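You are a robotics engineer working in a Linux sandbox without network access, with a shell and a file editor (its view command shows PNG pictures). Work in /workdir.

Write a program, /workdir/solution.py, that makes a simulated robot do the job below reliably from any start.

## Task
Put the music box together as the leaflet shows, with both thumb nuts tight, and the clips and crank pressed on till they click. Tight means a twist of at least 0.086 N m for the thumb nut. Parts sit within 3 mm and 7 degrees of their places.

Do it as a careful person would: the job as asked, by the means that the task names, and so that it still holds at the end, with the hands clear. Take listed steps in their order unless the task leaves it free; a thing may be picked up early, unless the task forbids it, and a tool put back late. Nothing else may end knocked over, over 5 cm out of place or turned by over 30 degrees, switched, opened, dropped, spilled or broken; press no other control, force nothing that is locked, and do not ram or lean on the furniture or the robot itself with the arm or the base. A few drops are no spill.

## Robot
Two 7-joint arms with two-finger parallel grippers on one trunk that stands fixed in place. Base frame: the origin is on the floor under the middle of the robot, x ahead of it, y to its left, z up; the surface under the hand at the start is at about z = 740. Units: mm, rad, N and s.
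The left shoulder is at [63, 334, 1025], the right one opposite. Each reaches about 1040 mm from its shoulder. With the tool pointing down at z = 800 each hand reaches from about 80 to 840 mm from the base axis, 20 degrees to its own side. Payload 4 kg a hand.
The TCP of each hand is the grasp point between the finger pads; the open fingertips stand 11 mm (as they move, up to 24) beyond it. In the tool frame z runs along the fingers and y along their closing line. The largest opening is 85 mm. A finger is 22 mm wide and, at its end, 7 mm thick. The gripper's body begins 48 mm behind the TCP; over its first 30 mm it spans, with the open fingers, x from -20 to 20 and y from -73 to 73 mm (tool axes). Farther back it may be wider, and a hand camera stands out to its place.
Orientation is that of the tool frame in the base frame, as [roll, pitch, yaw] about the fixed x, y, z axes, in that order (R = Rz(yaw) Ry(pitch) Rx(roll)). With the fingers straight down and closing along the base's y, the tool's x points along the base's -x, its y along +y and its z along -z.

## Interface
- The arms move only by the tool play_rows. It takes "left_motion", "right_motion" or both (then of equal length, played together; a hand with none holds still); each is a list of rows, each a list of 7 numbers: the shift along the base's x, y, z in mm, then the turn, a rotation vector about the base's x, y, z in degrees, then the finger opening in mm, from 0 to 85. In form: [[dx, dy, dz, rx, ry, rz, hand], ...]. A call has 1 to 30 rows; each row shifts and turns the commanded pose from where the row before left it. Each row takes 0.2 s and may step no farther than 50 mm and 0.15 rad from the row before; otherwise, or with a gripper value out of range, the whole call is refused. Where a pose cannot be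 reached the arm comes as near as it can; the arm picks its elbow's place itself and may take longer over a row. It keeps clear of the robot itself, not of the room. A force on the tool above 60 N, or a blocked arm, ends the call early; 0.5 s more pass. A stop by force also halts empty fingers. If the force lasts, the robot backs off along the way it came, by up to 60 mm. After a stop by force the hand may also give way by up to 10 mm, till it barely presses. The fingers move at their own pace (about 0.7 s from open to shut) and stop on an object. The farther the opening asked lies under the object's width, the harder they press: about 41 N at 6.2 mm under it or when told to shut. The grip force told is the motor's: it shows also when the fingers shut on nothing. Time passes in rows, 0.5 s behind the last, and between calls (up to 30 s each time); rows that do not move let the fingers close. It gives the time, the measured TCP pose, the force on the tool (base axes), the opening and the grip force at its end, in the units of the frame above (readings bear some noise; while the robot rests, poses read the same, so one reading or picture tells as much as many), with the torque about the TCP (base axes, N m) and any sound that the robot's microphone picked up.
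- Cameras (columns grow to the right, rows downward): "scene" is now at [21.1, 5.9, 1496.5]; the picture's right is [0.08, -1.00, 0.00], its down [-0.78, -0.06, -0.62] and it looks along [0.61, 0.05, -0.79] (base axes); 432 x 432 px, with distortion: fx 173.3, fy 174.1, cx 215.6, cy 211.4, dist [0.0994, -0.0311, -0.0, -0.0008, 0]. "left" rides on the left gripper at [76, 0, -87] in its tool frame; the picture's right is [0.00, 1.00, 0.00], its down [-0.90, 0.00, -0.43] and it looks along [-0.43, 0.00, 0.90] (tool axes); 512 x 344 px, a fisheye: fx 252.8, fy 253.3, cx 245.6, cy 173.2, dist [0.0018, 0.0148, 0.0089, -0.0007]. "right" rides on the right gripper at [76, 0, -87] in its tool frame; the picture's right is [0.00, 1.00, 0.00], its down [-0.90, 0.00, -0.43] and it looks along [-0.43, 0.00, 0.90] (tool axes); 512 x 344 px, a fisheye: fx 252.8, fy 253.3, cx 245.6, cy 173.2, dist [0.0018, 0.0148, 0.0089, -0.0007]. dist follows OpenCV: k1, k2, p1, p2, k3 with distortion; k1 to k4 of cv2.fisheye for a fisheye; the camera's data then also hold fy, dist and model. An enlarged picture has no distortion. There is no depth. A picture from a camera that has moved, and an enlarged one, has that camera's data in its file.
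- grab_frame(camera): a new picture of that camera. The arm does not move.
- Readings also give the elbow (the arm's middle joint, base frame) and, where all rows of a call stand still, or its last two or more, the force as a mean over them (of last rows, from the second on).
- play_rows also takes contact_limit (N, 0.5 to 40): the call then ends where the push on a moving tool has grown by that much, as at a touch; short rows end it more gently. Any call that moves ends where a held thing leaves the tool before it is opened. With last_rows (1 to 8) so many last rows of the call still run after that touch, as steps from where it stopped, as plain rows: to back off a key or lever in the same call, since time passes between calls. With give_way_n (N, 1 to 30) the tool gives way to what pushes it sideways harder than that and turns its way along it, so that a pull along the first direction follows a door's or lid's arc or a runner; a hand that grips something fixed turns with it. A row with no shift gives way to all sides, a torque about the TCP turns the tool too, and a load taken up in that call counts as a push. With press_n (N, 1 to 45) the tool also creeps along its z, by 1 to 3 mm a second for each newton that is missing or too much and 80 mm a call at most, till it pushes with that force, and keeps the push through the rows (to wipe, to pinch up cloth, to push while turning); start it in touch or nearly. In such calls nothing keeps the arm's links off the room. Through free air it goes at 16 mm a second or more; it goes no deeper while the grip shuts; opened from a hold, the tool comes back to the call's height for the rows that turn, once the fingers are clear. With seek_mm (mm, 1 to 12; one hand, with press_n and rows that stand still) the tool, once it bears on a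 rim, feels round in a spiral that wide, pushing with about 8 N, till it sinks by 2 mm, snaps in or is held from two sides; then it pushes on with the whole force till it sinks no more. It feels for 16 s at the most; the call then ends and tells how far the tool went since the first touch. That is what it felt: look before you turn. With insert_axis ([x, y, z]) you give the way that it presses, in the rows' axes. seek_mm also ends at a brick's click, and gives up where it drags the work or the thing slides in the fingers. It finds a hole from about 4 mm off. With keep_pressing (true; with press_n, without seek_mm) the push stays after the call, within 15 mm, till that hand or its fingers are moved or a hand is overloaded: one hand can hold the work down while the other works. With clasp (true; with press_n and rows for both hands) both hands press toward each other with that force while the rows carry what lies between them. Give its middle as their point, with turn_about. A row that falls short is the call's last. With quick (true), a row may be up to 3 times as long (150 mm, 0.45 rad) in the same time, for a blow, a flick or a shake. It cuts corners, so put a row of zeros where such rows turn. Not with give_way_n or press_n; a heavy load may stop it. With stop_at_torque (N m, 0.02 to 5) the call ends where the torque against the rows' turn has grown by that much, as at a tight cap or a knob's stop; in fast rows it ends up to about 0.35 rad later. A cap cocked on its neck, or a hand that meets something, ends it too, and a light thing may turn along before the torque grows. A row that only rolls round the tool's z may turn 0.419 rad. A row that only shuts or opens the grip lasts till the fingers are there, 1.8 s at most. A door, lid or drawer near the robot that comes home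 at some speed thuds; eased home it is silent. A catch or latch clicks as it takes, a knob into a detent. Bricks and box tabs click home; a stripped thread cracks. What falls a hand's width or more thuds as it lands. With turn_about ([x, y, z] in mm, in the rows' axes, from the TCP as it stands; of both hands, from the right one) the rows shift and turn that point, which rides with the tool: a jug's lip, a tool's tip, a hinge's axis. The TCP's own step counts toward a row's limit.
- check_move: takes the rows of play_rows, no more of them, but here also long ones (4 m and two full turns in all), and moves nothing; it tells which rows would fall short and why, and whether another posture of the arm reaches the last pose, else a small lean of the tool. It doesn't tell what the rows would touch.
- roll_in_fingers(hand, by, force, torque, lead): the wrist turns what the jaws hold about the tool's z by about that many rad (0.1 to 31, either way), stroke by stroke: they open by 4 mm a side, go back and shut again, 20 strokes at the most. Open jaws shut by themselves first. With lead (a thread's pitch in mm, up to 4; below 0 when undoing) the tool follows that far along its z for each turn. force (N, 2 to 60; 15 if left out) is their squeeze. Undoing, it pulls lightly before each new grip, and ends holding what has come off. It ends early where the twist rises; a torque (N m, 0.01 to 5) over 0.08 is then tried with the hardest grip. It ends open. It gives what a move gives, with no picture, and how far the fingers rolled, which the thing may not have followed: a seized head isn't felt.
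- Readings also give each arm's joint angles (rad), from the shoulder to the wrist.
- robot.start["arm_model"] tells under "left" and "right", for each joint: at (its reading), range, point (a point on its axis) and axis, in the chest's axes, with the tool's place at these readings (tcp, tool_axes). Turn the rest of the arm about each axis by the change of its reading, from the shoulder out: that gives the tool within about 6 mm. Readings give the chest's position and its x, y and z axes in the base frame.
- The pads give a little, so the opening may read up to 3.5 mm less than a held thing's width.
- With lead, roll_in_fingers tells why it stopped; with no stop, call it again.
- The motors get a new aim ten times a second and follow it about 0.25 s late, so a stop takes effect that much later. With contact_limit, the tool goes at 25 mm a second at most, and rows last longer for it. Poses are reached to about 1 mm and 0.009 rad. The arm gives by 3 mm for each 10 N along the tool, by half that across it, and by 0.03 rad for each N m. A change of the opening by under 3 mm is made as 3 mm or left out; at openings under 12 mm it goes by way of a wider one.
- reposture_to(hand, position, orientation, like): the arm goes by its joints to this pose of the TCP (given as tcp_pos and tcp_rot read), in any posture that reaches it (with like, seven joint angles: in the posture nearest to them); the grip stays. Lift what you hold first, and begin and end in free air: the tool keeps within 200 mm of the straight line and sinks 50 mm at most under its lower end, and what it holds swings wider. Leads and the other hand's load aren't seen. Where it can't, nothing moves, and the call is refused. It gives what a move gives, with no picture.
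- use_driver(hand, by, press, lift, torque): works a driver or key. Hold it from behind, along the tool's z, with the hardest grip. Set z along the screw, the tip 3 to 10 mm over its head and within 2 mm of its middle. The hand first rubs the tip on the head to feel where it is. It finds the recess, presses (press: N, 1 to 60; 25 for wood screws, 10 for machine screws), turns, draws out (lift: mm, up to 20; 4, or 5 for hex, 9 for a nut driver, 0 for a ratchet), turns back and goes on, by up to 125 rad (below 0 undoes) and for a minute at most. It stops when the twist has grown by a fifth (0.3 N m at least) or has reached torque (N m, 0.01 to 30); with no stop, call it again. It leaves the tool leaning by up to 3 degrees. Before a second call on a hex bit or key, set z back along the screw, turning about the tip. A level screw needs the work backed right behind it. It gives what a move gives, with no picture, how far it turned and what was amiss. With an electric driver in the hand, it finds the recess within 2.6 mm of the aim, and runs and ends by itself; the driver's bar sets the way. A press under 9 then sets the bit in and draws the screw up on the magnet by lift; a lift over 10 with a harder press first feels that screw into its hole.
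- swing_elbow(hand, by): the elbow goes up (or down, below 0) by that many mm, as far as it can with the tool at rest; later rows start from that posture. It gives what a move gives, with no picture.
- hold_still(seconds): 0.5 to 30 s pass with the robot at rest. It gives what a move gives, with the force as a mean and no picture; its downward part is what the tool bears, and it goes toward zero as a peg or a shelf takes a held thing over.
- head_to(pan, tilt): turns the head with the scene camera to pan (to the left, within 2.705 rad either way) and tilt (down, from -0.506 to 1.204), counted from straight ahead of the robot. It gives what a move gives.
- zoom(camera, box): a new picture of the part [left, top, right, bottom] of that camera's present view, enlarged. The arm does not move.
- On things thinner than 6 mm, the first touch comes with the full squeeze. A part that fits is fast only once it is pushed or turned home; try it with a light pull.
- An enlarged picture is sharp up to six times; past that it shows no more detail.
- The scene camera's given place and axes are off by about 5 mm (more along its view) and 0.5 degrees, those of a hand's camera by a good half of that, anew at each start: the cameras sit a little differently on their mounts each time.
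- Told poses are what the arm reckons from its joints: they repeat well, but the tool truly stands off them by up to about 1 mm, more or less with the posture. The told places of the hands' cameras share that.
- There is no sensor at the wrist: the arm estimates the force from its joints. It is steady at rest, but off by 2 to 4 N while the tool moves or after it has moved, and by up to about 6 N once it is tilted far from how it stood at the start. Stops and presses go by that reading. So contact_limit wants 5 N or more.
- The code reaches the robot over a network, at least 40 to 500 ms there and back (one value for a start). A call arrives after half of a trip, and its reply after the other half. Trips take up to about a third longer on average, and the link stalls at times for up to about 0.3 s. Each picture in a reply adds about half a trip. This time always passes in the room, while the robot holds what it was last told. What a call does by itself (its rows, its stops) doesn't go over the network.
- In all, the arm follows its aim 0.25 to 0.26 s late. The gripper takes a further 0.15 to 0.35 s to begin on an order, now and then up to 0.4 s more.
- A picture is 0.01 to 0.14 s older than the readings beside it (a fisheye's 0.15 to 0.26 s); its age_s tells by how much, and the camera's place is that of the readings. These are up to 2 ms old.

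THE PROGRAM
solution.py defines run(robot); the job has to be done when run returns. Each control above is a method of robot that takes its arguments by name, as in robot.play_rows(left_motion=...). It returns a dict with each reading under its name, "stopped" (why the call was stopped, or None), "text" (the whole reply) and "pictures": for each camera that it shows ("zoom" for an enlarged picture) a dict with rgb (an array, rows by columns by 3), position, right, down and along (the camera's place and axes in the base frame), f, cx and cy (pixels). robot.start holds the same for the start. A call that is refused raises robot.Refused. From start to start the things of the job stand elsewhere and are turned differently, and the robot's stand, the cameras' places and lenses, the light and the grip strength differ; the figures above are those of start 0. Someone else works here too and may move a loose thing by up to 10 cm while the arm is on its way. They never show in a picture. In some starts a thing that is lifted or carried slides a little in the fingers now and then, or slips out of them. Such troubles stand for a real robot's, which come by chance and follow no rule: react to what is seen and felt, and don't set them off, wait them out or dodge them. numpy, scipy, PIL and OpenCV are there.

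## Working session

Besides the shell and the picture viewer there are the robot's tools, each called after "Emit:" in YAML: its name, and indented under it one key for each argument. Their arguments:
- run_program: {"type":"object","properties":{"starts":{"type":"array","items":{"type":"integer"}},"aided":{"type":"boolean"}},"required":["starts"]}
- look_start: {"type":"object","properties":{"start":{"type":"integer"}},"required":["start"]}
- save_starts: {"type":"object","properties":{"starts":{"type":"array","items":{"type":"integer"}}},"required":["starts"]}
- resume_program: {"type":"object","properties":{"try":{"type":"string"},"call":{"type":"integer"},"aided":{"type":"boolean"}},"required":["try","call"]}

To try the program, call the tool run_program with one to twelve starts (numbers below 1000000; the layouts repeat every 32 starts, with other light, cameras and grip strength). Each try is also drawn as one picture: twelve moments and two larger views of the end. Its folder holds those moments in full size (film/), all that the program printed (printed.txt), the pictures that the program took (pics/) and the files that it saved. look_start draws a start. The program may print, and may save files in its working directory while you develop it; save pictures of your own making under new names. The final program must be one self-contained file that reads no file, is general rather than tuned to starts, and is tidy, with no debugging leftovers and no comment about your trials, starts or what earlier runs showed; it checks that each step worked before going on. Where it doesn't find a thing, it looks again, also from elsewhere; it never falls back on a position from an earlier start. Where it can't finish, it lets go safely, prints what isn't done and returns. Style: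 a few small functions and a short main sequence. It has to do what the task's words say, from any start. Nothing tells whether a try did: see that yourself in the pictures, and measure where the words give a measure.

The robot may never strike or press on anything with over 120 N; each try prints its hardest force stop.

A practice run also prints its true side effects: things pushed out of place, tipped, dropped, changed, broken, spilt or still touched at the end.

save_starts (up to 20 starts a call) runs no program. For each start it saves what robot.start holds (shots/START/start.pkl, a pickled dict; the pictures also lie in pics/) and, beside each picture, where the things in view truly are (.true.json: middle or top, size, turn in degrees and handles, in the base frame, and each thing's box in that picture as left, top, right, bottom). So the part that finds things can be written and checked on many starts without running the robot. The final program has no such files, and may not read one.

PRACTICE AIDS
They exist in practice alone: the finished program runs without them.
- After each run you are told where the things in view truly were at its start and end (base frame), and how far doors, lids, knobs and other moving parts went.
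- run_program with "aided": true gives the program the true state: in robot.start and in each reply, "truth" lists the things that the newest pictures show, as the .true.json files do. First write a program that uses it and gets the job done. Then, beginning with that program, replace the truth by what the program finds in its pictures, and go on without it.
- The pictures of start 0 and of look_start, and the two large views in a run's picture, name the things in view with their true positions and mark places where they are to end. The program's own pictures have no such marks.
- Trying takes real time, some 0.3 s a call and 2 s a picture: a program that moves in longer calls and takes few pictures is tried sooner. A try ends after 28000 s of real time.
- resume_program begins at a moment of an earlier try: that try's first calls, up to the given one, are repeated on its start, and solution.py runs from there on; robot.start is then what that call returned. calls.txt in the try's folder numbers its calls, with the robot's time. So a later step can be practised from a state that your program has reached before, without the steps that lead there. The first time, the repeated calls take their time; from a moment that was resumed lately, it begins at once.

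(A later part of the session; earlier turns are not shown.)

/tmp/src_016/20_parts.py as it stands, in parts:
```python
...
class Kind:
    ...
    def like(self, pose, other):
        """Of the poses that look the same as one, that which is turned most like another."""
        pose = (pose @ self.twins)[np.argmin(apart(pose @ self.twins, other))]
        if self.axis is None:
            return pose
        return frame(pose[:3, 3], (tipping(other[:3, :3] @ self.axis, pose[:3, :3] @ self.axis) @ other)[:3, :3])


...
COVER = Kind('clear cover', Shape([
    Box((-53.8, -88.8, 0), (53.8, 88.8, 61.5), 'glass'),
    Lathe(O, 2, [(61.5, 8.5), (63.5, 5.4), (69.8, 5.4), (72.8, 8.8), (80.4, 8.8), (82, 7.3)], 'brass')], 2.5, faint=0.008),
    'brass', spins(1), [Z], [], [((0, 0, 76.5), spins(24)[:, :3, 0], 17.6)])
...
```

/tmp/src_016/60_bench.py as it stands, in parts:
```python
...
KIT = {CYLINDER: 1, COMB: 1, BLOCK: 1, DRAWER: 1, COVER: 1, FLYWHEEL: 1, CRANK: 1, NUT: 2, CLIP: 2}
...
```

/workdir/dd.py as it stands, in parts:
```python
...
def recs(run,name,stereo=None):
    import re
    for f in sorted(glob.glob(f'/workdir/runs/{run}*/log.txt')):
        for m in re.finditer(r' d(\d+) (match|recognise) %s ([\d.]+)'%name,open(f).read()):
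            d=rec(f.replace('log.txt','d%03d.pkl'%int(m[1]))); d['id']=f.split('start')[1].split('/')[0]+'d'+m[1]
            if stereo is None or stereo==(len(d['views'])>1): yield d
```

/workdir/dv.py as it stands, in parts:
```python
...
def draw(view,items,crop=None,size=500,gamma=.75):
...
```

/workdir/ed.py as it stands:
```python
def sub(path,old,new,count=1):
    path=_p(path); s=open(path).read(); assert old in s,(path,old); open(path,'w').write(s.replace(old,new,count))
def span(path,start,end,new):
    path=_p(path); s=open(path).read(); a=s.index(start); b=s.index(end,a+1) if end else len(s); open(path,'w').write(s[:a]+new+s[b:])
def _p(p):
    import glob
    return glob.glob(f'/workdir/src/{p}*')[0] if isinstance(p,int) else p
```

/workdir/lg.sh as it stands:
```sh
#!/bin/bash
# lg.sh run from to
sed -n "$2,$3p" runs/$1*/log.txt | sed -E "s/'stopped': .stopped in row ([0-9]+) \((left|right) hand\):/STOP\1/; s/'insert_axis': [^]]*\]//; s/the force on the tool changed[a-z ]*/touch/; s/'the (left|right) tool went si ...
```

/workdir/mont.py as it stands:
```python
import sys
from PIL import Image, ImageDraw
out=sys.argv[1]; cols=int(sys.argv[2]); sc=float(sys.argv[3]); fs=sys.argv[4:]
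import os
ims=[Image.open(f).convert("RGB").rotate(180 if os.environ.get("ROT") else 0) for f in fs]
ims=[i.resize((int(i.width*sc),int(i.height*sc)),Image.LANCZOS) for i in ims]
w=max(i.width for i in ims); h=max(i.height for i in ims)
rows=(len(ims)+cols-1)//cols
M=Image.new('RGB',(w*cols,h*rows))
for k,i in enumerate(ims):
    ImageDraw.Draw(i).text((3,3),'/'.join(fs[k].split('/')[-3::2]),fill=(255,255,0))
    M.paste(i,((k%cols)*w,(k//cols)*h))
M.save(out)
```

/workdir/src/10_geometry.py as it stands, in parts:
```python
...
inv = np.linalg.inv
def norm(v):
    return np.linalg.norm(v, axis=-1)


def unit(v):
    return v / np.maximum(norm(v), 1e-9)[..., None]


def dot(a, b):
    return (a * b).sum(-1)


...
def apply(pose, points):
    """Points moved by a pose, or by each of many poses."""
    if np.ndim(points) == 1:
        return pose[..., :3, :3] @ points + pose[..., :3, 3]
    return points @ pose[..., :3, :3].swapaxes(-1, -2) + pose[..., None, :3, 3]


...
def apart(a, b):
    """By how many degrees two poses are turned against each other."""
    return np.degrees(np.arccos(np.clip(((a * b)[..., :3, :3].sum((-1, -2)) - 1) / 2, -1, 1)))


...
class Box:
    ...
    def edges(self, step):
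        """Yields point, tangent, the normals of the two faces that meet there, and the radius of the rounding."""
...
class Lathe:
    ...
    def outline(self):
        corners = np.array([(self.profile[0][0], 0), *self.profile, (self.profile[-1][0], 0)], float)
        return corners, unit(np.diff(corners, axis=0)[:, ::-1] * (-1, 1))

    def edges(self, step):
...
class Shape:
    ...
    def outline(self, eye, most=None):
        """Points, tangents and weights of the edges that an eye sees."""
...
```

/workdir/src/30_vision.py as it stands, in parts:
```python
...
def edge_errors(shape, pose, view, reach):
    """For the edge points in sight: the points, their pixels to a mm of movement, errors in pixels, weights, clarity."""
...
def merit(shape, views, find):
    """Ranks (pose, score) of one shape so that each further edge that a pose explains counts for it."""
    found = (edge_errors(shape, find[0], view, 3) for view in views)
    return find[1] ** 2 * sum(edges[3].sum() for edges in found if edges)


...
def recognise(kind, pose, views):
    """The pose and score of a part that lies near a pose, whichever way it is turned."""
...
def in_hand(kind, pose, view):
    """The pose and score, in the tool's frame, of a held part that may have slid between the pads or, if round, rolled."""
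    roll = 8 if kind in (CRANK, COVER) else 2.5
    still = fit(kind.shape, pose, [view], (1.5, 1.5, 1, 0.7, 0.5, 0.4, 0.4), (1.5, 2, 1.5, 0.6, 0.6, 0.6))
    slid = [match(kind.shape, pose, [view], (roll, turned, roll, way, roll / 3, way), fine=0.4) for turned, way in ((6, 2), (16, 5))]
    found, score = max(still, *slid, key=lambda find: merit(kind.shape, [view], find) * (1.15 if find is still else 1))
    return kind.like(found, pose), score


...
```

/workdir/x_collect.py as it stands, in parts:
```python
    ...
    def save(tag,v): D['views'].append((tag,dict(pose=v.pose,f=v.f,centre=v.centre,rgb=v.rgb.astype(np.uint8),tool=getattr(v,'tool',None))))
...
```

```bash
cd /workdir; cat > t.py <<'E'
from ed import *
sub(30,'''    found = (edge_errors(shape, find[0], view, 3) for view in views)
    return find[1] ** 2 * sum(edges[3].sum() for edges in found if edges)
''','''    pose, score = find
    return score ** 2 * sum(shape.outline(apply(inv(pose), view.eye))[2].sum() for view in views)
''')
sub(30,'(1.15 if find is still else 1)','(1.25 if find is still else 1)')
E
python3 t.py; sed -n '/def outline/,/def aspect/p' src/10_geometry.py
export OMP_NUM_THREADS=1 OPENBLAS_NUM_THREADS=1; K="cylinder clip cover comb"; (python3 m_hand.py 016 /tmp/h16.pkl $K & python3 m_hand.py 015 /tmp/h15.pkl $K; wait); python3 m_hand2.py /tmp/h15.pkl /tmp/h16.pkl | grep -v "old \[ *-[0-9][0-9]"
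```

```text
    def outline(self):
        corners = np.array([(self.profile[0][0], 0), *self.profile, (self.profile[-1][0], 0)], float)
        return corners, unit(np.diff(corners, axis=0)[:, ::-1] * (-1, 1))

    def edges(self, step):
        corners, normals = self.outline()
        for (height, radius), first, second in zip(corners[1:], normals, normals[1:]):
            for point, along, out in self.ring(height, radius, step):
                yield point, np.cross(along, out), first @ (along, out), second @ (along, out), 0.0
        for (low, radius), (high, other) in zip(corners, corners[1:]):
            if high - low > max(2, 4 * abs(radius - other)):
                for height, side in itertools.product(spread(low, high, step * 0.6), (1, -1)):
                    here = np.interp(height, (low, high), (radius, other))
                    yield self.origin + height * AXES[self.axis], side * AXES[self.axis], 0 * X, 0 * X, here

    def skin(self, step):
        corners, normals = self.outline()
        for a, b, normal in zip(corners, corners[1:], normals):
            for share in spread(0, 1, step / norm(b - a)) if norm(b - a) > step / 3 else ():
                for point, along, out in self.ring(*(a + share * (b - a)), step):
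                    yield point, normal @ (along, out)


@dataclass
class Hole:
    """The mouth of a round hole in a face."""
    origin: tuple
    normal: np.ndarray
    radius: float
    colour: str = ''

    def edges(self, step):
        for point, along, out in Lathe(self.origin, np.argmax(np.abs(self.normal)), [], '').ring(0, self.radius, step / 2):
            yield point, np.cross(along, out), self.normal, self.normal, 0.0


@dataclass
class Panel:
    """A rectangle that shows on a face."""
    low: tuple
    high: tuple
    normal: np.ndarray
    colour: str = ''

    def edges(self, step):
        for point, tangent, first, second, _ in Box(self.low, self.high, '').edges(step):
            if dot(first + second, self.normal) > 0:
                yield point, tangent, self.normal, self.normal, 0.0


class Shape:
    """Solids that make one thing, with points a step apart along its edges and over its surface.

    In a picture, its edges count little where they are weaker than faint, or farther off than rough (mm).
    """

    def __init__(self, solids, step=None, faint=0.02, rough=0.3):
        self.solids, self.faint, self.rough, self.aspects = solids, faint, rough, {}
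        filled = [s for s in solids if s.colour]
        self.boxes = np.array([(s.low, s.high) for s in filled if isinstance(s, Box)], float).reshape(-1, 2, 3)
        self.rods = np.array([(*s.origin, *AXES[s.axis], a[0], b[0], min(a[1], b[1])) for s in filled if isinstance(s, Lathe)
                              for a, b in zip(s.profile, s.profile[1:]) if b[0] > a[0]], float).reshape(-1, 9)
        if step:
            self.sample_edges(step)
            self.sample_skin(filled, step * 1.3)

    def sample_edges(self, step):
        edges = [np.array(column, float) for column in zip(*(e for s in self.solids for e in s.edges(step)))]
        point, _, first, second, radius = edges
        over_first, over_second, over_both = (self.contains(point + 0.2 * (a * first + b * second))
                                              for a, b in ((1, -1), (-1, 1), (1, 1)))
        flat = dot(first, second) > 0.99
        inner = over_both & (over_first != over_second)
        keep = (norm(first) == 0) | flat | inner | ~(over_first | over_second | over_both)
        first[inner & over_first] *= -1
        second[inner & over_second] *= -1
        radius[inner] = 0
        self.edges = [column[keep] for column in (*edges, flat)]

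    def sample_skin(self, filled, step):
        point, normal, colour = map(np.array, zip(*((p, n, s.colour) for s in filled for p, n in s.skin(step))))
        keep = ~self.contains(point + 0.2 * normal)
        for hole in (s for s in self.solids if isinstance(s, Hole)):
            keep &= norm(point - hole.origin) > hole.radius + 0.5
        self.cloud = np.vstack([point[keep], self.edges[0][norm(self.edges[2]) > 0]])
        keep &= colour != 'glass'
        self.skin = point[keep], normal[keep], np.array([list(COLOURS).index(name) for name in colour[keep]])
        self.middle = (self.cloud.min(0) + self.cloud.max(0)) / 2
        self.radius = norm(self.cloud - self.middle).max()

    @cached_property
    def opaque(self):
        return Shape([solid for solid in self.solids if solid.colour != 'glass'])

    def distance(self, points):
        """How far points are outside the solids (below 0: inside)."""
        points = points[..., None, :]
        out = np.maximum(self.boxes[:, 0] - points, points - self.boxes[:, 1])
        offset = points - self.rods[:, :3]
        along = dot(offset, self.rods[:, 3:6])
        across = norm(offset - along[..., None] * self.rods[:, 3:6]) - self.rods[:, 8]
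        to_rods = np.maximum(across, np.maximum(self.rods[:, 6] - along, along - self.rods[:, 7]))
        return np.concatenate([norm(np.maximum(out, 0)) + np.minimum(out.max(-1), 0), to_rods], -1).min(-1)

    def contains(self, points):
        return self.distance(points) < 0

    def hides(self, points, eye, margin=0.0):
        """Which points the solids, grown by a margin, hide from an eye."""
        start = points[:, None]
        ray = eye - start + 1e-7
        a, b = (self.boxes[:, 0] - margin - start) / ray, (self.boxes[:, 1] + margin - start) / ray
        hidden = (np.maximum(np.minimum(a, b).max(-1), 0) < np.minimum(np.maximum(a, b).min(-1), 1)).any(1)
        if len(self.rods):
            offset, axis = start - self.rods[:, :3], self.rods[:, 3:6]
            at, rate = dot(offset, axis), dot(ray, axis)
            a, b = (self.rods[:, 6] - margin - at) / rate, (self.rods[:, 7] + margin - at) / rate
            square = dot(ray, ray) - rate ** 2 + 1e-9
            middle = (at * rate - dot(offset, ray)) / square
            half = np.sqrt(np.maximum(middle ** 2 - (dot(offset, offset) - at ** 2 - (self.rods[:, 8] + margin) ** 2) / square, 0))
            hidden |= (np.maximum(np.maximum(np.minimum(a, b), middle - half), 0) < np.minimum(np.maximum(a, b), middle + half)).any(1)
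        return hidden

    def outline(self, eye, most=None):
        """Points, tangents and weights of the edges that an eye sees."""
        point, tangent, first, second, radius, flat = self.edges
        sight = unit(eye - point)
        facing_first, facing_second = dot(first, sight), dot(second, sight)
        smooth = norm(first) == 0
        rim = smooth | (facing_first * facing_second < 0)
        chosen = np.flatnonzero(rim | (np.minimum(facing_first, facing_second) > 0.15))
        if most:
            chosen = chosen[::len(chosen) // most + 1]
        point, tangent, first, second, radius, flat, sight, smooth, rim = (c[chosen] for c in (*self.edges, sight, smooth, rim))
        both = first + second
        out = unit(np.cross(tangent, sight))
        out = np.where(rim[:, None], out * np.where(smooth | (dot(out, both) > 0), 1, -1)[:, None], unit(both))
        probe = point + np.where(smooth[:, None], (radius[:, None] + 0.15) * out, 0.15 * both)
        seen = ~self.hides(probe, eye)
        weight = np.where(rim | flat, 1.0, np.where(dot(first, second) > 0.5, 0.2, 0.35))
        return (point + radius[:, None] * (out - both))[seen], tangent[seen], weight[seen]

    def aspect(self, index):
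015_start0 cylinder l d 24 old [ 0.3 -0.9  2.3] 0.73 new [ 1.  -0.  -7.1] 0.68 turn 15
015_start0 clip l d 38 old [-1.1  0.5 -2.3] 0.89 new [-0.5 -0.3 -0.5] 0.83 turn 3
015_start1 clip l d 47 old [ 1.7  9.6 -4.3] 0.80 new [ 0.2  3.6 -2.8] 0.71 turn 24
015_start4 cylinder l d 24 old [ 0.2 -0.6 -3.5] 0.77 new [ 0.2 -0.8 -2. ] 0.75 turn 2
015_start5 comb l d 90 old [-0.2 -0.   2.5] 0.79 new [-0.1  0.   2.6] 0.77 turn 0
015_start7 cylinder l d 22 old [-0.3 -0.1 -6.3] 0.74 new [-0.3  0.  -5.3] 0.76 turn 1
015_start7 clip l d 42 old [0.2 2.2 1.9] 0.95 new [ 0.4 -0.3  1.3] 0.88 turn 2
016_start0 clip l d 35 old [-1.  -2.5 -4.8] 0.95 new [-0.4 -0.   0.1] 0.95 turn 17
016_start0 clip l d 43 old [-1.2 -0.5 -2.5] 0.87 new [-1.3 -0.4 -3. ] 0.84 turn 2
016_start10 clip r d 34 old [-0.   2.1 -9.7] 0.70 new [ 0.  -0.4 -5.2] 0.82 turn 45
016_start10 clip l d 53 old [ 6.7  3.9 11.7] 0.88 new [ 6.8  3.9 11.6] 0.90 turn 0
016_start14 clip l d 38 old [1.1 2.2 1. ] 0.91 new [ 0.3  0.2 -0.7] 0.91 turn 4
016_start14 clip r d 50 old [-0.9 -2.7  0.1] 0.95 new [-0.6 -2.3 -0.2] 0.93 turn 5
016_start2 clip l d 40 old [-0.1  1.3 -1.3] 0.92 new [0.1 2.6 0.6] 0.79 turn 10
016_start6 clip l d 37 old [-0.7 -2.5 -7.9] 0.95 new [-0.5 -0.3  0. ] 0.94 turn 13
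016_start6 clip l d 49 old [-0.2  0.4 -2.2] 0.91 new [ 0.1  1.1 -3.4] 0.87 turn 1
016_start6 clip l d 68 old [-0.2 -3.  -4.7] 0.98 new [ 0.5 -0.8  0.5] 0.96 turn 15
016_start7 cylinder l d 24 old [ -0.2   0.2 -11.1] 0.75 new [ -2.6   7.  -12.7] 0.57 turn 3
016_start7 clip l d 30 old [-2.2 -0.2 -1.4] 0.97 new [-1.2  0.   0.2] 0.88 turn 3
016_start7 clip l d 38 old [ -3.5  -7.2 -16. ] 0.90 new [ -3.1  -7.2 -15. ] 0.88 turn 6
016_start7 clip l d 50 old [ 0.5 -3.2 -6.1] 0.95 new [ 0.  -1.4  1.1] 0.95 turn 14
016_start7 clip r d 63 old [ 0.6 12.  -0.5] 0.79 new [-0.9  4.1 -0.4] 0.82 turn 10
016_start8 cylinder l d 42 old [-1.5 -0.6  2.6] 0.59 new [-0.3 -0.7  1.8] 0.50 turn 1
016_start8 cover r d 256 old [-0.3 -1.  -0.2] 0.81 new [-1.4  0.9 -3.6] 0.86 turn 0
cylinder 18 [ 0.5  0.3 -0.4] mean [2.2 2.5] max [11.1 14.8] score min 0.38 0.49 p10 0.58 0.57
clip 62 [0.4 0.2 0.6] mean [13.2 12.3] max [318.2 318.1] score min 0.65 0.69 p10 0.86 0.84
comb 17 [-0.2 -0.  -0. ] mean [0.7 0.8] max [2.5 2.6] score min 0.77 0.74 p10 0.78 0.76
cover 13 [-0.1  0.1  0.2] mean [0.7 1. ] max [1. 4.] score min 0.69 0.71 p10 0.78 0.78
```

```bash
cd /workdir; grep -n "match cylinder\|TRUTH pin" runs/016_start7/log.txt | sed -n 2,12p | cut -c1-130; rm -f v/a.png; R=runs/016_start; python3 mont.py v/a.png 3 0.8 ${R}7/d018.jpg ${R}7/d019.jpg ${R}7/d024.jpg
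```

```text
21:  TRUTH pin cylinder [ 53. 294.  24.] {'yaw': -5.0, 'tilt': 90}
101:  d18 match cylinder 0.75 at [ 55.18 300.77  24.1 ] moved [-1.29  0.17 -0.89] [-0.78 -0.    0.04]
105:  TRUTH pin cylinder [ 55. 301.  55.] {'yaw': -5.0, 'tilt': 90}
107:  d19 match cylinder 0.79 at [ 54.97 301.37  54.8 ] moved [0.85 0.27 1.19] [-0.46 -0.   -0.  ]
108:  TRUTH pin cylinder [ 20. -35. 124.] {'yaw': -2.0, 'tilt': 91}
110:  d20 match cylinder 0.68 at [ 20.16 -31.36 111.03] moved [  1.26   2.35 -12.39] [-1.72 -0.   -0.19]
112:  TRUTH pin cylinder [ 17. -37. 105.] {'yaw': 6.0, 'tilt': 92}
114:  d22 match cylinder 0.63 at [ 17.87 -33.23  90.08] moved [ 0.22  0.31 -1.88] [ 1.2  -0.    0.09]
116:  TRUTH pin cylinder [ 19. -38.  97.] {'yaw': 4.0, 'tilt': 92}
118:  d24 match cylinder 0.75 at [ 18.78 -36.54  85.11] moved [ 0.13 -2.04  2.28] [13.21  0.02 -0.07]
120:  TRUTH pin cylinder [ 19. -32.  95.] {'yaw': -51.0, 'tilt': 78}
```

View /workdir/v/a.png

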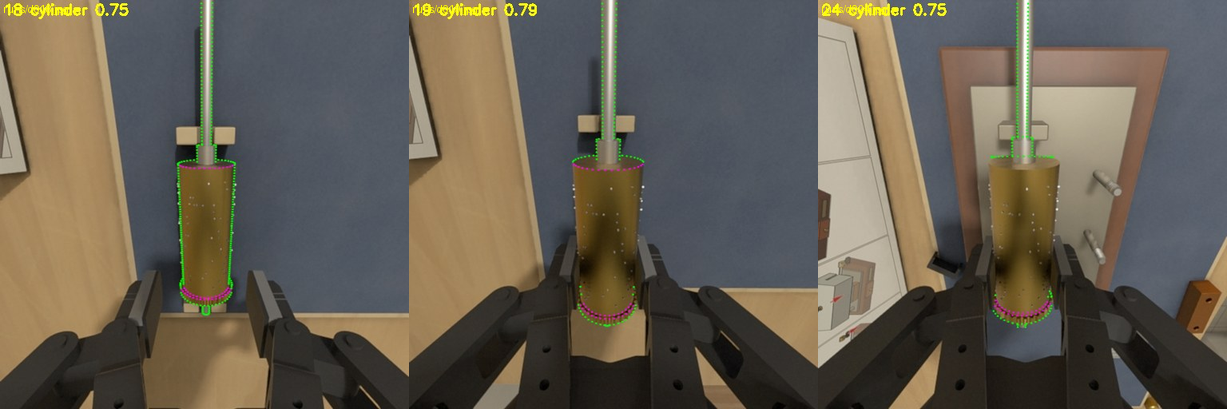

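```bash
cd /workdir; cat > t.py <<'E'
from ed import *
sub(10,'''        both = first + second
        out = unit(np.cross(tangent, sight))
''','''        both, across = first + second, np.cross(tangent, eye - point)
        nearness = smooth * radius / np.maximum(dot(across, across), 1)
        out = unit(unit(across) + nearness[:, None] * np.cross(across, tangent))
''')
E
python3 t.py
export OMP_NUM_THREADS=1 OPENBLAS_NUM_THREADS=1; K="cylinder crank nut"; (python3 m_hand.py 016 /tmp/h16.pkl $K & python3 m_hand.py 015 /tmp/h15.pkl $K; wait); python3 m_hand2.py /tmp/h15.pkl /tmp/h16.pkl | grep -v "old \[ *-[0-9][0-9]"
cat > m_rec.py <<'E'
# reruns recognise on recorded views; prints where it differs from the recording
from dd import *
import sys,time
np.set_printoptions(precision=1,suppress=True,linewidth=200)
out=[]
for K in KIT:
    name=K.name.split()[-1]
    if sys.argv[3:] and name not in sys.argv[3:]: continue
    t=time.time(); n=0
    for d in recs(sys.argv[1],name,True):
        if d['args']: continue
        p,s=recognise(K,d['prior'],d['views']); p=K.like(p,d['pose']); n+=1
        a=apart(p,d['pose']); e=apply(p,K.shape.middle)-apply(d['pose'],K.shape.middle)
        if (a>8 and not (K is COVER and a>170)) or norm(e)>2.5:
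            print(name,d['id'],'old %.2f new %.2f turn %.0f'%(d['score'],s,a),e,'up',p[2,:3],flush=True)
            out.append((name+d['id'],[draw(d['views'][-1],[(K.shape,q)],1.5,250) for q in (d['pose'],p)]))
    print('   ',name,n,'%.1fs each'%((time.time()-t)/max(n,1)),flush=True)
pickle.dump(out,open(sys.argv[2],'wb'))
E
```

```text
015_start0 crank r d 137 old [ 8.9 -0.1 26.8] 0.44 new [ 9.6 -4.6 14.8] 0.45 turn 12
015_start4 cylinder l d 24 old [ 0.5  0.3 -5.3] 0.77 new [ 0.  -0.1 -0.7] 0.77 turn 4
015_start7 cylinder l d 22 old [ 0.6  0.1 -6.8] 0.74 new [-0.1  0.   0.7] 0.73 turn 8
016_start16 crank r d 154 old [ 1.6  0.8 -2.4] 0.96 new [ 1.4  0.9 -1.7] 0.94 turn 1
016_start7 cylinder l d 24 old [ -0.1   0.6 -10.9] 0.75 new [-0.8 -0.1 -0.2] 0.69 turn 12
016_start8 cylinder l d 42 old [-0.  -0.9  1.7] 0.59 new [-0.8 -2.7  4.6] 0.57 turn 2
cylinder 18 [0.2 0.2 0. ] mean [2.  0.9] max [11.   5.4] score min 0.38 0.51 p10 0.58 0.61
nut 39 [ 0.2 -0.3  0.6] mean [0.6 0.6] max [2. 2.] score min 0.94 0.93 p10 0.95 0.95
crank 25 [-0.  -0.  -0.3] mean [2.2 1.7] max [28.2 18.3] score min 0.44 0.32 p10 0.85 0.84
```

```bash
cd /workdir; export OMP_NUM_THREADS=1 OPENBLAS_NUM_THREADS=1; nohup python3 m_rec.py 016 /tmp/r16.pkl > /tmp/r16.txt 2>&1 &
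cd /workdir; export OMP_NUM_THREADS=1 OPENBLAS_NUM_THREADS=1; nohup python3 m_rec.py 015 /tmp/r15.pkl > /tmp/r15.txt 2>&1 &
cd /workdir; sleep 20; for s in 0 2 7 10 14 6 8 9 12 16; do echo -n "$s: "; grep -E "match case" runs/016_start$s/log.txt | tail -1 | cut -c1-60 | tr '\n' ' '; grep "TRUTH music box case" runs/016_start$s/log.txt | sed -n '2p;$p' | sed -E "s/.*case //; s/, 'tilt.*//" | tr '\n' ' '; echo; done; sed -n '/^def angle_about/,/^# ----/p' src/10_geometry.py | grep -A1 "^def " | grep -v "^--"; grep -A1 "^def " src/10_geometry.py | grep '^def' | tr '\n' ' '
```

```text
0:   d142 match case 0.79 at [ 3.64  0.76 42.8 ] moved [0.1  0. [-7. -6. 41.] {'yaw': -85.0 [ 2. -1. 41.] {'yaw': -85.0 
2:   d142 match case 0.81 at [ 4.59 -3.74 42.27] moved [ 0.18 - [-9. -3. 41.] {'yaw': -92.0 [-1. -3. 40.] {'yaw': -92.0 
7:   d190 match case 0.76 at [ 2.21 -2.22 41.94] moved [-0.78 - [-1. -7. 41.] {'yaw': -95.0 [ 4. -2. 42.] {'yaw': -95.0 
10:   d188 match case 0.78 at [10.49  1.79 42.95] moved [0.73 0. [-4.  0. 41.] {'yaw': -87.0 [ 7.  1. 41.] {'yaw': -91.0 
14:   d194 match case 0.63 at [ 8.72  1.22 43.62] moved [0.57 0. [-4.  5. 41.] {'yaw': -92.0 [ 8.  0. 41.] {'yaw': -92.0 
6:   d159 match case 0.93 at [-11.54  -2.35  42.49] moved [-0.3 [-9. -0. 41.] {'yaw': -90.0 [-13.  -1.  42.] {'yaw': -86.0 
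8:   d258 match case 0.84 at [ 7.45 -3.14 42.95] moved [0.04 0. [ 3.  0. 41.] {'yaw': -89.0 [ 6. -2. 41.] {'yaw': -89.0 
9:   d207 match case 0.71 at [12.27  2.44 42.24] moved [-0.72   [-5. -3. 41.] {'yaw': -89.0 [15.  2. 42.] {'yaw': -89.0 
12:   d132 match case 0.74 at [ 1.98 -0.49 42.36] moved [-0.5  - [ 4. -2. 41.] {'yaw': -91.0 [ 4. -2. 41.] {'yaw': -91.0 
16:   d177 match case 0.74 at [ 7.54  3.31 42.49] moved [-1.52   [ 3. -8. 41.] {'yaw': -92.0 [ 9.  3. 41.] {'yaw': -92.0 
def angle_about(axis, a, b):
    return np.arctan2(dot(axis, np.cross(a, b)), dot(a, b))
def tipping(a, b):
    """The shortest turn that takes direction a to direction b."""
def nudged(pose, twist, about):
    """The pose, turned about a point by twist[:3] (rad) and shifted by twist[3:]."""
def twist_between(a, b, about):
    """The twist with which nudged(a, twist, about) is b."""
def apart(a, b):
    """By how many degrees two poses are turned against each other."""
def raised(pose, height):
    return frame(np.multiply.outer(height, Z)) @ pose
def levelled(pose):
    """The pose, stood upright on the plane z = 0."""
def beyond(value, easy, limit):
    """A cost that is 0 up to an easy value, grows to 1 at a limit and is endless past it."""
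def spread(low, high, step):
    """The middles of equal pieces, about one step long, between two values."""
def directions(count):
    """Directions spread evenly over the sphere."""
def drawn(weights, count):
    """Indices drawn evenly by weight."""
def norm(v): def unit(v): def dot(a, b): def frame(place=O, axes=AXES): def turn(axis, degrees): def apply(pose, points): def rotvec(pose): def between(a, b): def angle_about(axis, a, b): def tipping(a, b): def nudged(pose, twist, about): def twist_between(a, b, about): def apart(a, b): def raised(pose, height): def levelled(pose): def beyond(value, easy, limit): def spread(low, high, step): def directions(count): def drawn(weights, count): 
```

```bash
cd /workdir; rm -f v/a.png; python3 -c "
from PIL import Image
im=Image.open('runs/011_start0/film.png'); print(im.size); w,h=im.size; im.crop((0,int(h*0.58),w,h)).save('v/a.png')"
```

```text
(1280, 1000)
```

View /workdir/v/a.png

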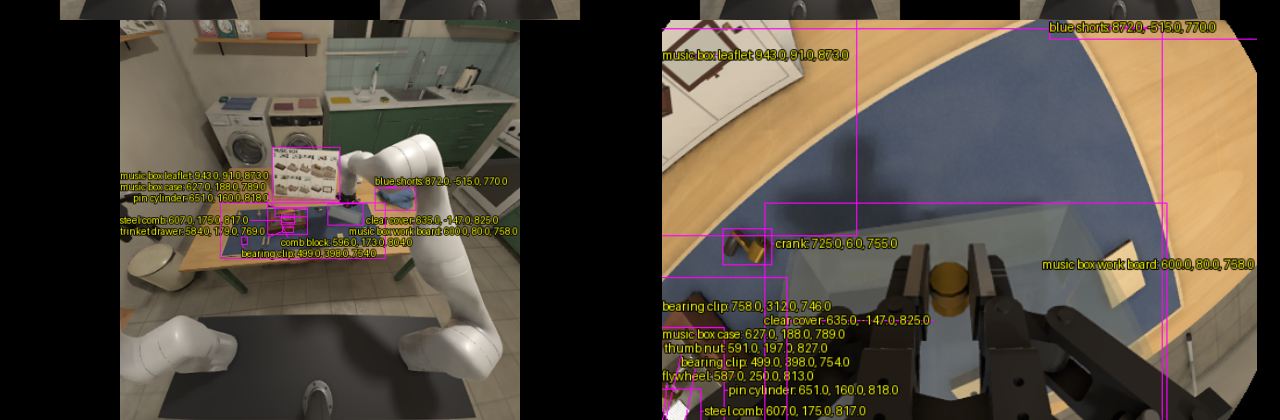

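```bash
cd /workdir; ./lg.sh 016_start6 286 300 140; grep -n "TRUTH pin" runs/016_start6/log.txt | tail -4; echo; ./lg.sh 016_start16 240 275 140 | grep -v "match case"
```

```text
 d65 match case 0.83 at [-12.23 -2.13 42.53] moved [ 0.31 -0.45 0.03] [-0.15 0.04 0.05]
 TRUTH bearing clip [ 10. -62. 101.] {'yaw': -86.0, 'tilt': 12}
234 l n4 d[ 0.29 -0.36 -17.3 ] -> [ 9.51 -44.37 116.76] F[ 0.6 2.7 -0.5] g33.6/42 
 d66 match clip 0.97 at [ 11.02 -63.46 96.17] moved [ 0.8 -0.41 -0.34] [-0.27 2.77 -0.17]
 d67 match case 0.77 at [-12.36 -2.32 42.54] moved [-0.1 -0.08 0.04] [-0.16 0.06 0. ]
 TRUTH bearing clip [ 10. -61. 93.] {'yaw': -86.0, 'tilt': 12}
237 l n3 d[-0.39 0.41 -9.07] -> [ 8.82 -43.47 108.06] F[1.2 2.9 0.8] g33.6/41 
 d68 match clip 0.98 at [ 9.87 -63.2 87.85] moved [ 0.18 -0.85 -0.2 ] [-4.2 1.55 -0.11]
 d69 match case 0.77 at [-12.56 -2.19 42.42] moved [-0.16 0.25 -0.08] [-0.16 0.06 0.05]
240 l n2 d[ 0.01 -0.13 -0.76] -> [ 9.02 -43.47 106.56] F[1.4 3.2 0.5] g33.6/41 
 TRUTH bearing clip [ 10. -62. 87.] {'yaw': -86.0, 'tilt': 10}
241 l n7 d[-0. 0. -9.] -> [ 9.42 -43.37 101.36] F[-0.4 3.9 5.3] g33.6/42 {cl: 7} 
242 l n3 -> [ 9.42 -43.37 101.36] F[-1.6 5.1 9.2] g33.6/42 {'press_n': 9, } 
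243 l n4 d[-0.7 -0.05 0. ] -> [ 9.42 -43.37 101.36] F[-0.6 4.7 8.8] g33.6/42 {'press_n': 9, } 
244 l n4 d[-0.7 -0.05 0. ] -> [ 9.42 -43.37 101.36] F[-0.5 4.7 8.8] g33.6/42 {'press_n': 9, } 
117:  TRUTH pin cylinder [ 17. -34.  82.] {'yaw': 3.0, 'tilt': 91}
123:  TRUTH pin cylinder [ 18. -34.  71.] {'yaw': 1.0, 'tilt': 90}
170:  TRUTH pin cylinder [ 12. -34.  71.] {'yaw': -178.0, 'tilt': 90}
176:  TRUTH pin cylinder [  7. -34.  71.] {'yaw': -176.0, 'tilt': 90}

 d53 match clip 0.94 at [19.06 50.02 87.17] moved [-0.27 0.32 0.25] [ 0.28 0.64 -0.02]
201 l n2 d[-0.44 0.13 0.25] -> [ 19.72 70.48 104.3 ] F[-0.2 -0.1 0.5] g33.5/38 
202 l n7 d[ 0. 0. -9.] -> [19.51 70.97 98.9 ] F[0. 1.6 6.8] g33.5/38 {cl: 7} 
203 l n3 d[-0. 0. -0.] -> [19.61 70.98 98.9 ] F[-0.7 2.1 9.6] g33.5/38 {'press_n': 9, } 
204 l n4 d[-0.7 0.02 -0. ] -> [19.5 71.07 98.9 ] F[0.3 1.8 9.2] g33.5/38 {'press_n': 9, } 
205 l n4 d[-0.7 0.02 -0. ] -> [19.5 71.07 98.9 ] F[0.2 1.8 9.2] g33.5/38 {'press_n': 9, } 
206 l n4 d[-0.7 0.02 -0. ] -> [19.4 71.07 98.9 ] F[1.5 1.2 8.9] g33.5/38 {'press_n': 9, } 
207 l n7 d[ 2.8 -0.09 0. ] -> [19.71 70.98 98.8 ] F[-3. 2. 8.7] g33.5/37 {'press_n': 9, } 
208 l n4 d[ 0.7 -0.02 0. ] -> [19.81 70.98 98.8 ] F[-3.5 2. 10. ] g33.5/38 {'press_n': 9, } 
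 TRUTH bearing clip [20. 52. 85.] {'yaw': 87.0, 'tilt': 12}
209 l n4 d[ 0.7 -0.02 0. ] -> [20.51 70.91 98.8 ] F[-3.2 2.4 9.4] g33.5/38 {'press_n': 9, } 
210 l n4 d[-0. -0. 9.5] -> [ 21.5 71.14 103.5 ] F[ 0. 2.4 -0.2] g33.5/38 
211 l n3 d[-1. -0.2 4.8] -> [ 20.31 70.9 108.5 ] F[1.2 2.6 0.2] g33.5/37 
 d55 match clip 0.95 at [20.04 50.19 88.01] moved [ 0.46 0.13 -3.19] [ 0.18 -1.68 0.12]
214 l n2 d[-1.08 -0.07 -3.96] -> [ 19.53 70.27 105. ] F[0.9 1.3 0.9] g33.5/38 
 d57 match clip 0.92 at [19.1 49.68 87.39] moved [ 0.01 0.08 -0.08] [ 0.14 0.41 -0.04]
217 l n2 d[ 0.08 0.37 -0.68] -> [ 19.42 70.57 103.9 ] F[1.4 0.5 1.7] g33.5/38 
218 l n7 d[ 0. 0. -9.] -> [19.99 71.29 98.9 ] F[-0.1 1.6 6.9] g33.5/38 {cl: 7} 
219 l n3 d[ 0. 0. -0.] -> [19.99 71.29 98.9 ] F[-0.6 1.7 8.5] g33.5/38 {'press_n': 9, } 
220 l n4 d[-0.7 0.02 -0. ] -> [19.99 71.29 98.9 ] F[0.6 1.6 9. ] g33.5/38 {'press_n': 9, } 
221 l n4 d[-0.7 0.02 -0. ] -> [19.99 71.29 98.9 ] F[0.6 1.6 9.3] g33.5/38 {'press_n': 9, } 
222 l n4 d[-0.7 0.02 -0. ] -> [19.89 71.29 98.9 ] F[1.1 1.6 8.6] g33.5/38 {'press_n': 9, } 
223 l n7 d[ 2.8 -0.1 0. ] -> [20.2 71.2 98.8] F[-3.4 2.4 9.4] g33.5/38 {'press_n': 9, } 
224 l n4 d[ 0.7 -0.02 0. ] -> [20.3 71.2 98.8] F[-3.5 2.6 9.4] g33.5/38 {'press_n': 9, } 
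225 l n4 d[ 0.7 -0.02 0. ] -> [20.4 71.1 98.7] F[-4.3 2.9 9.1] g33.5/38 {'press_n': 9, } 
226 l n4 d[-0. -0. 9.2] -> [ 21.9 71.06 102.9 ] F[-0.5 0.5 -0.5] g33.5/37 
227 l n3 d[-1.5 0.1 5. ] -> [ 20.89 71.52 108.1 ] F[ 1.1 0.5 -0.1] g33.5/37 
 d59 match clip 0.95 at [19.93 50.06 91.17] moved [-0.24 -0.53 0.16] [-4.98 1.52 -0.1 ]
230 l n2 d[-1.86 -0.73 -3.89] -> [ 18.74 69.95 104.2 ] F[0.6 2.9 0.5] g33.5/38 
 d61 match clip 0.97 at [18.43 48.6 83.27] moved [ 0.13 -0.58 -3.7 ] [-5.33 1.9 0.07]
233 l n2 d[0.55 0.63 0.25] -> [ 18.74 70.04 104.1 ] F[0.7 2.9 0.6] g33.5/38 
```

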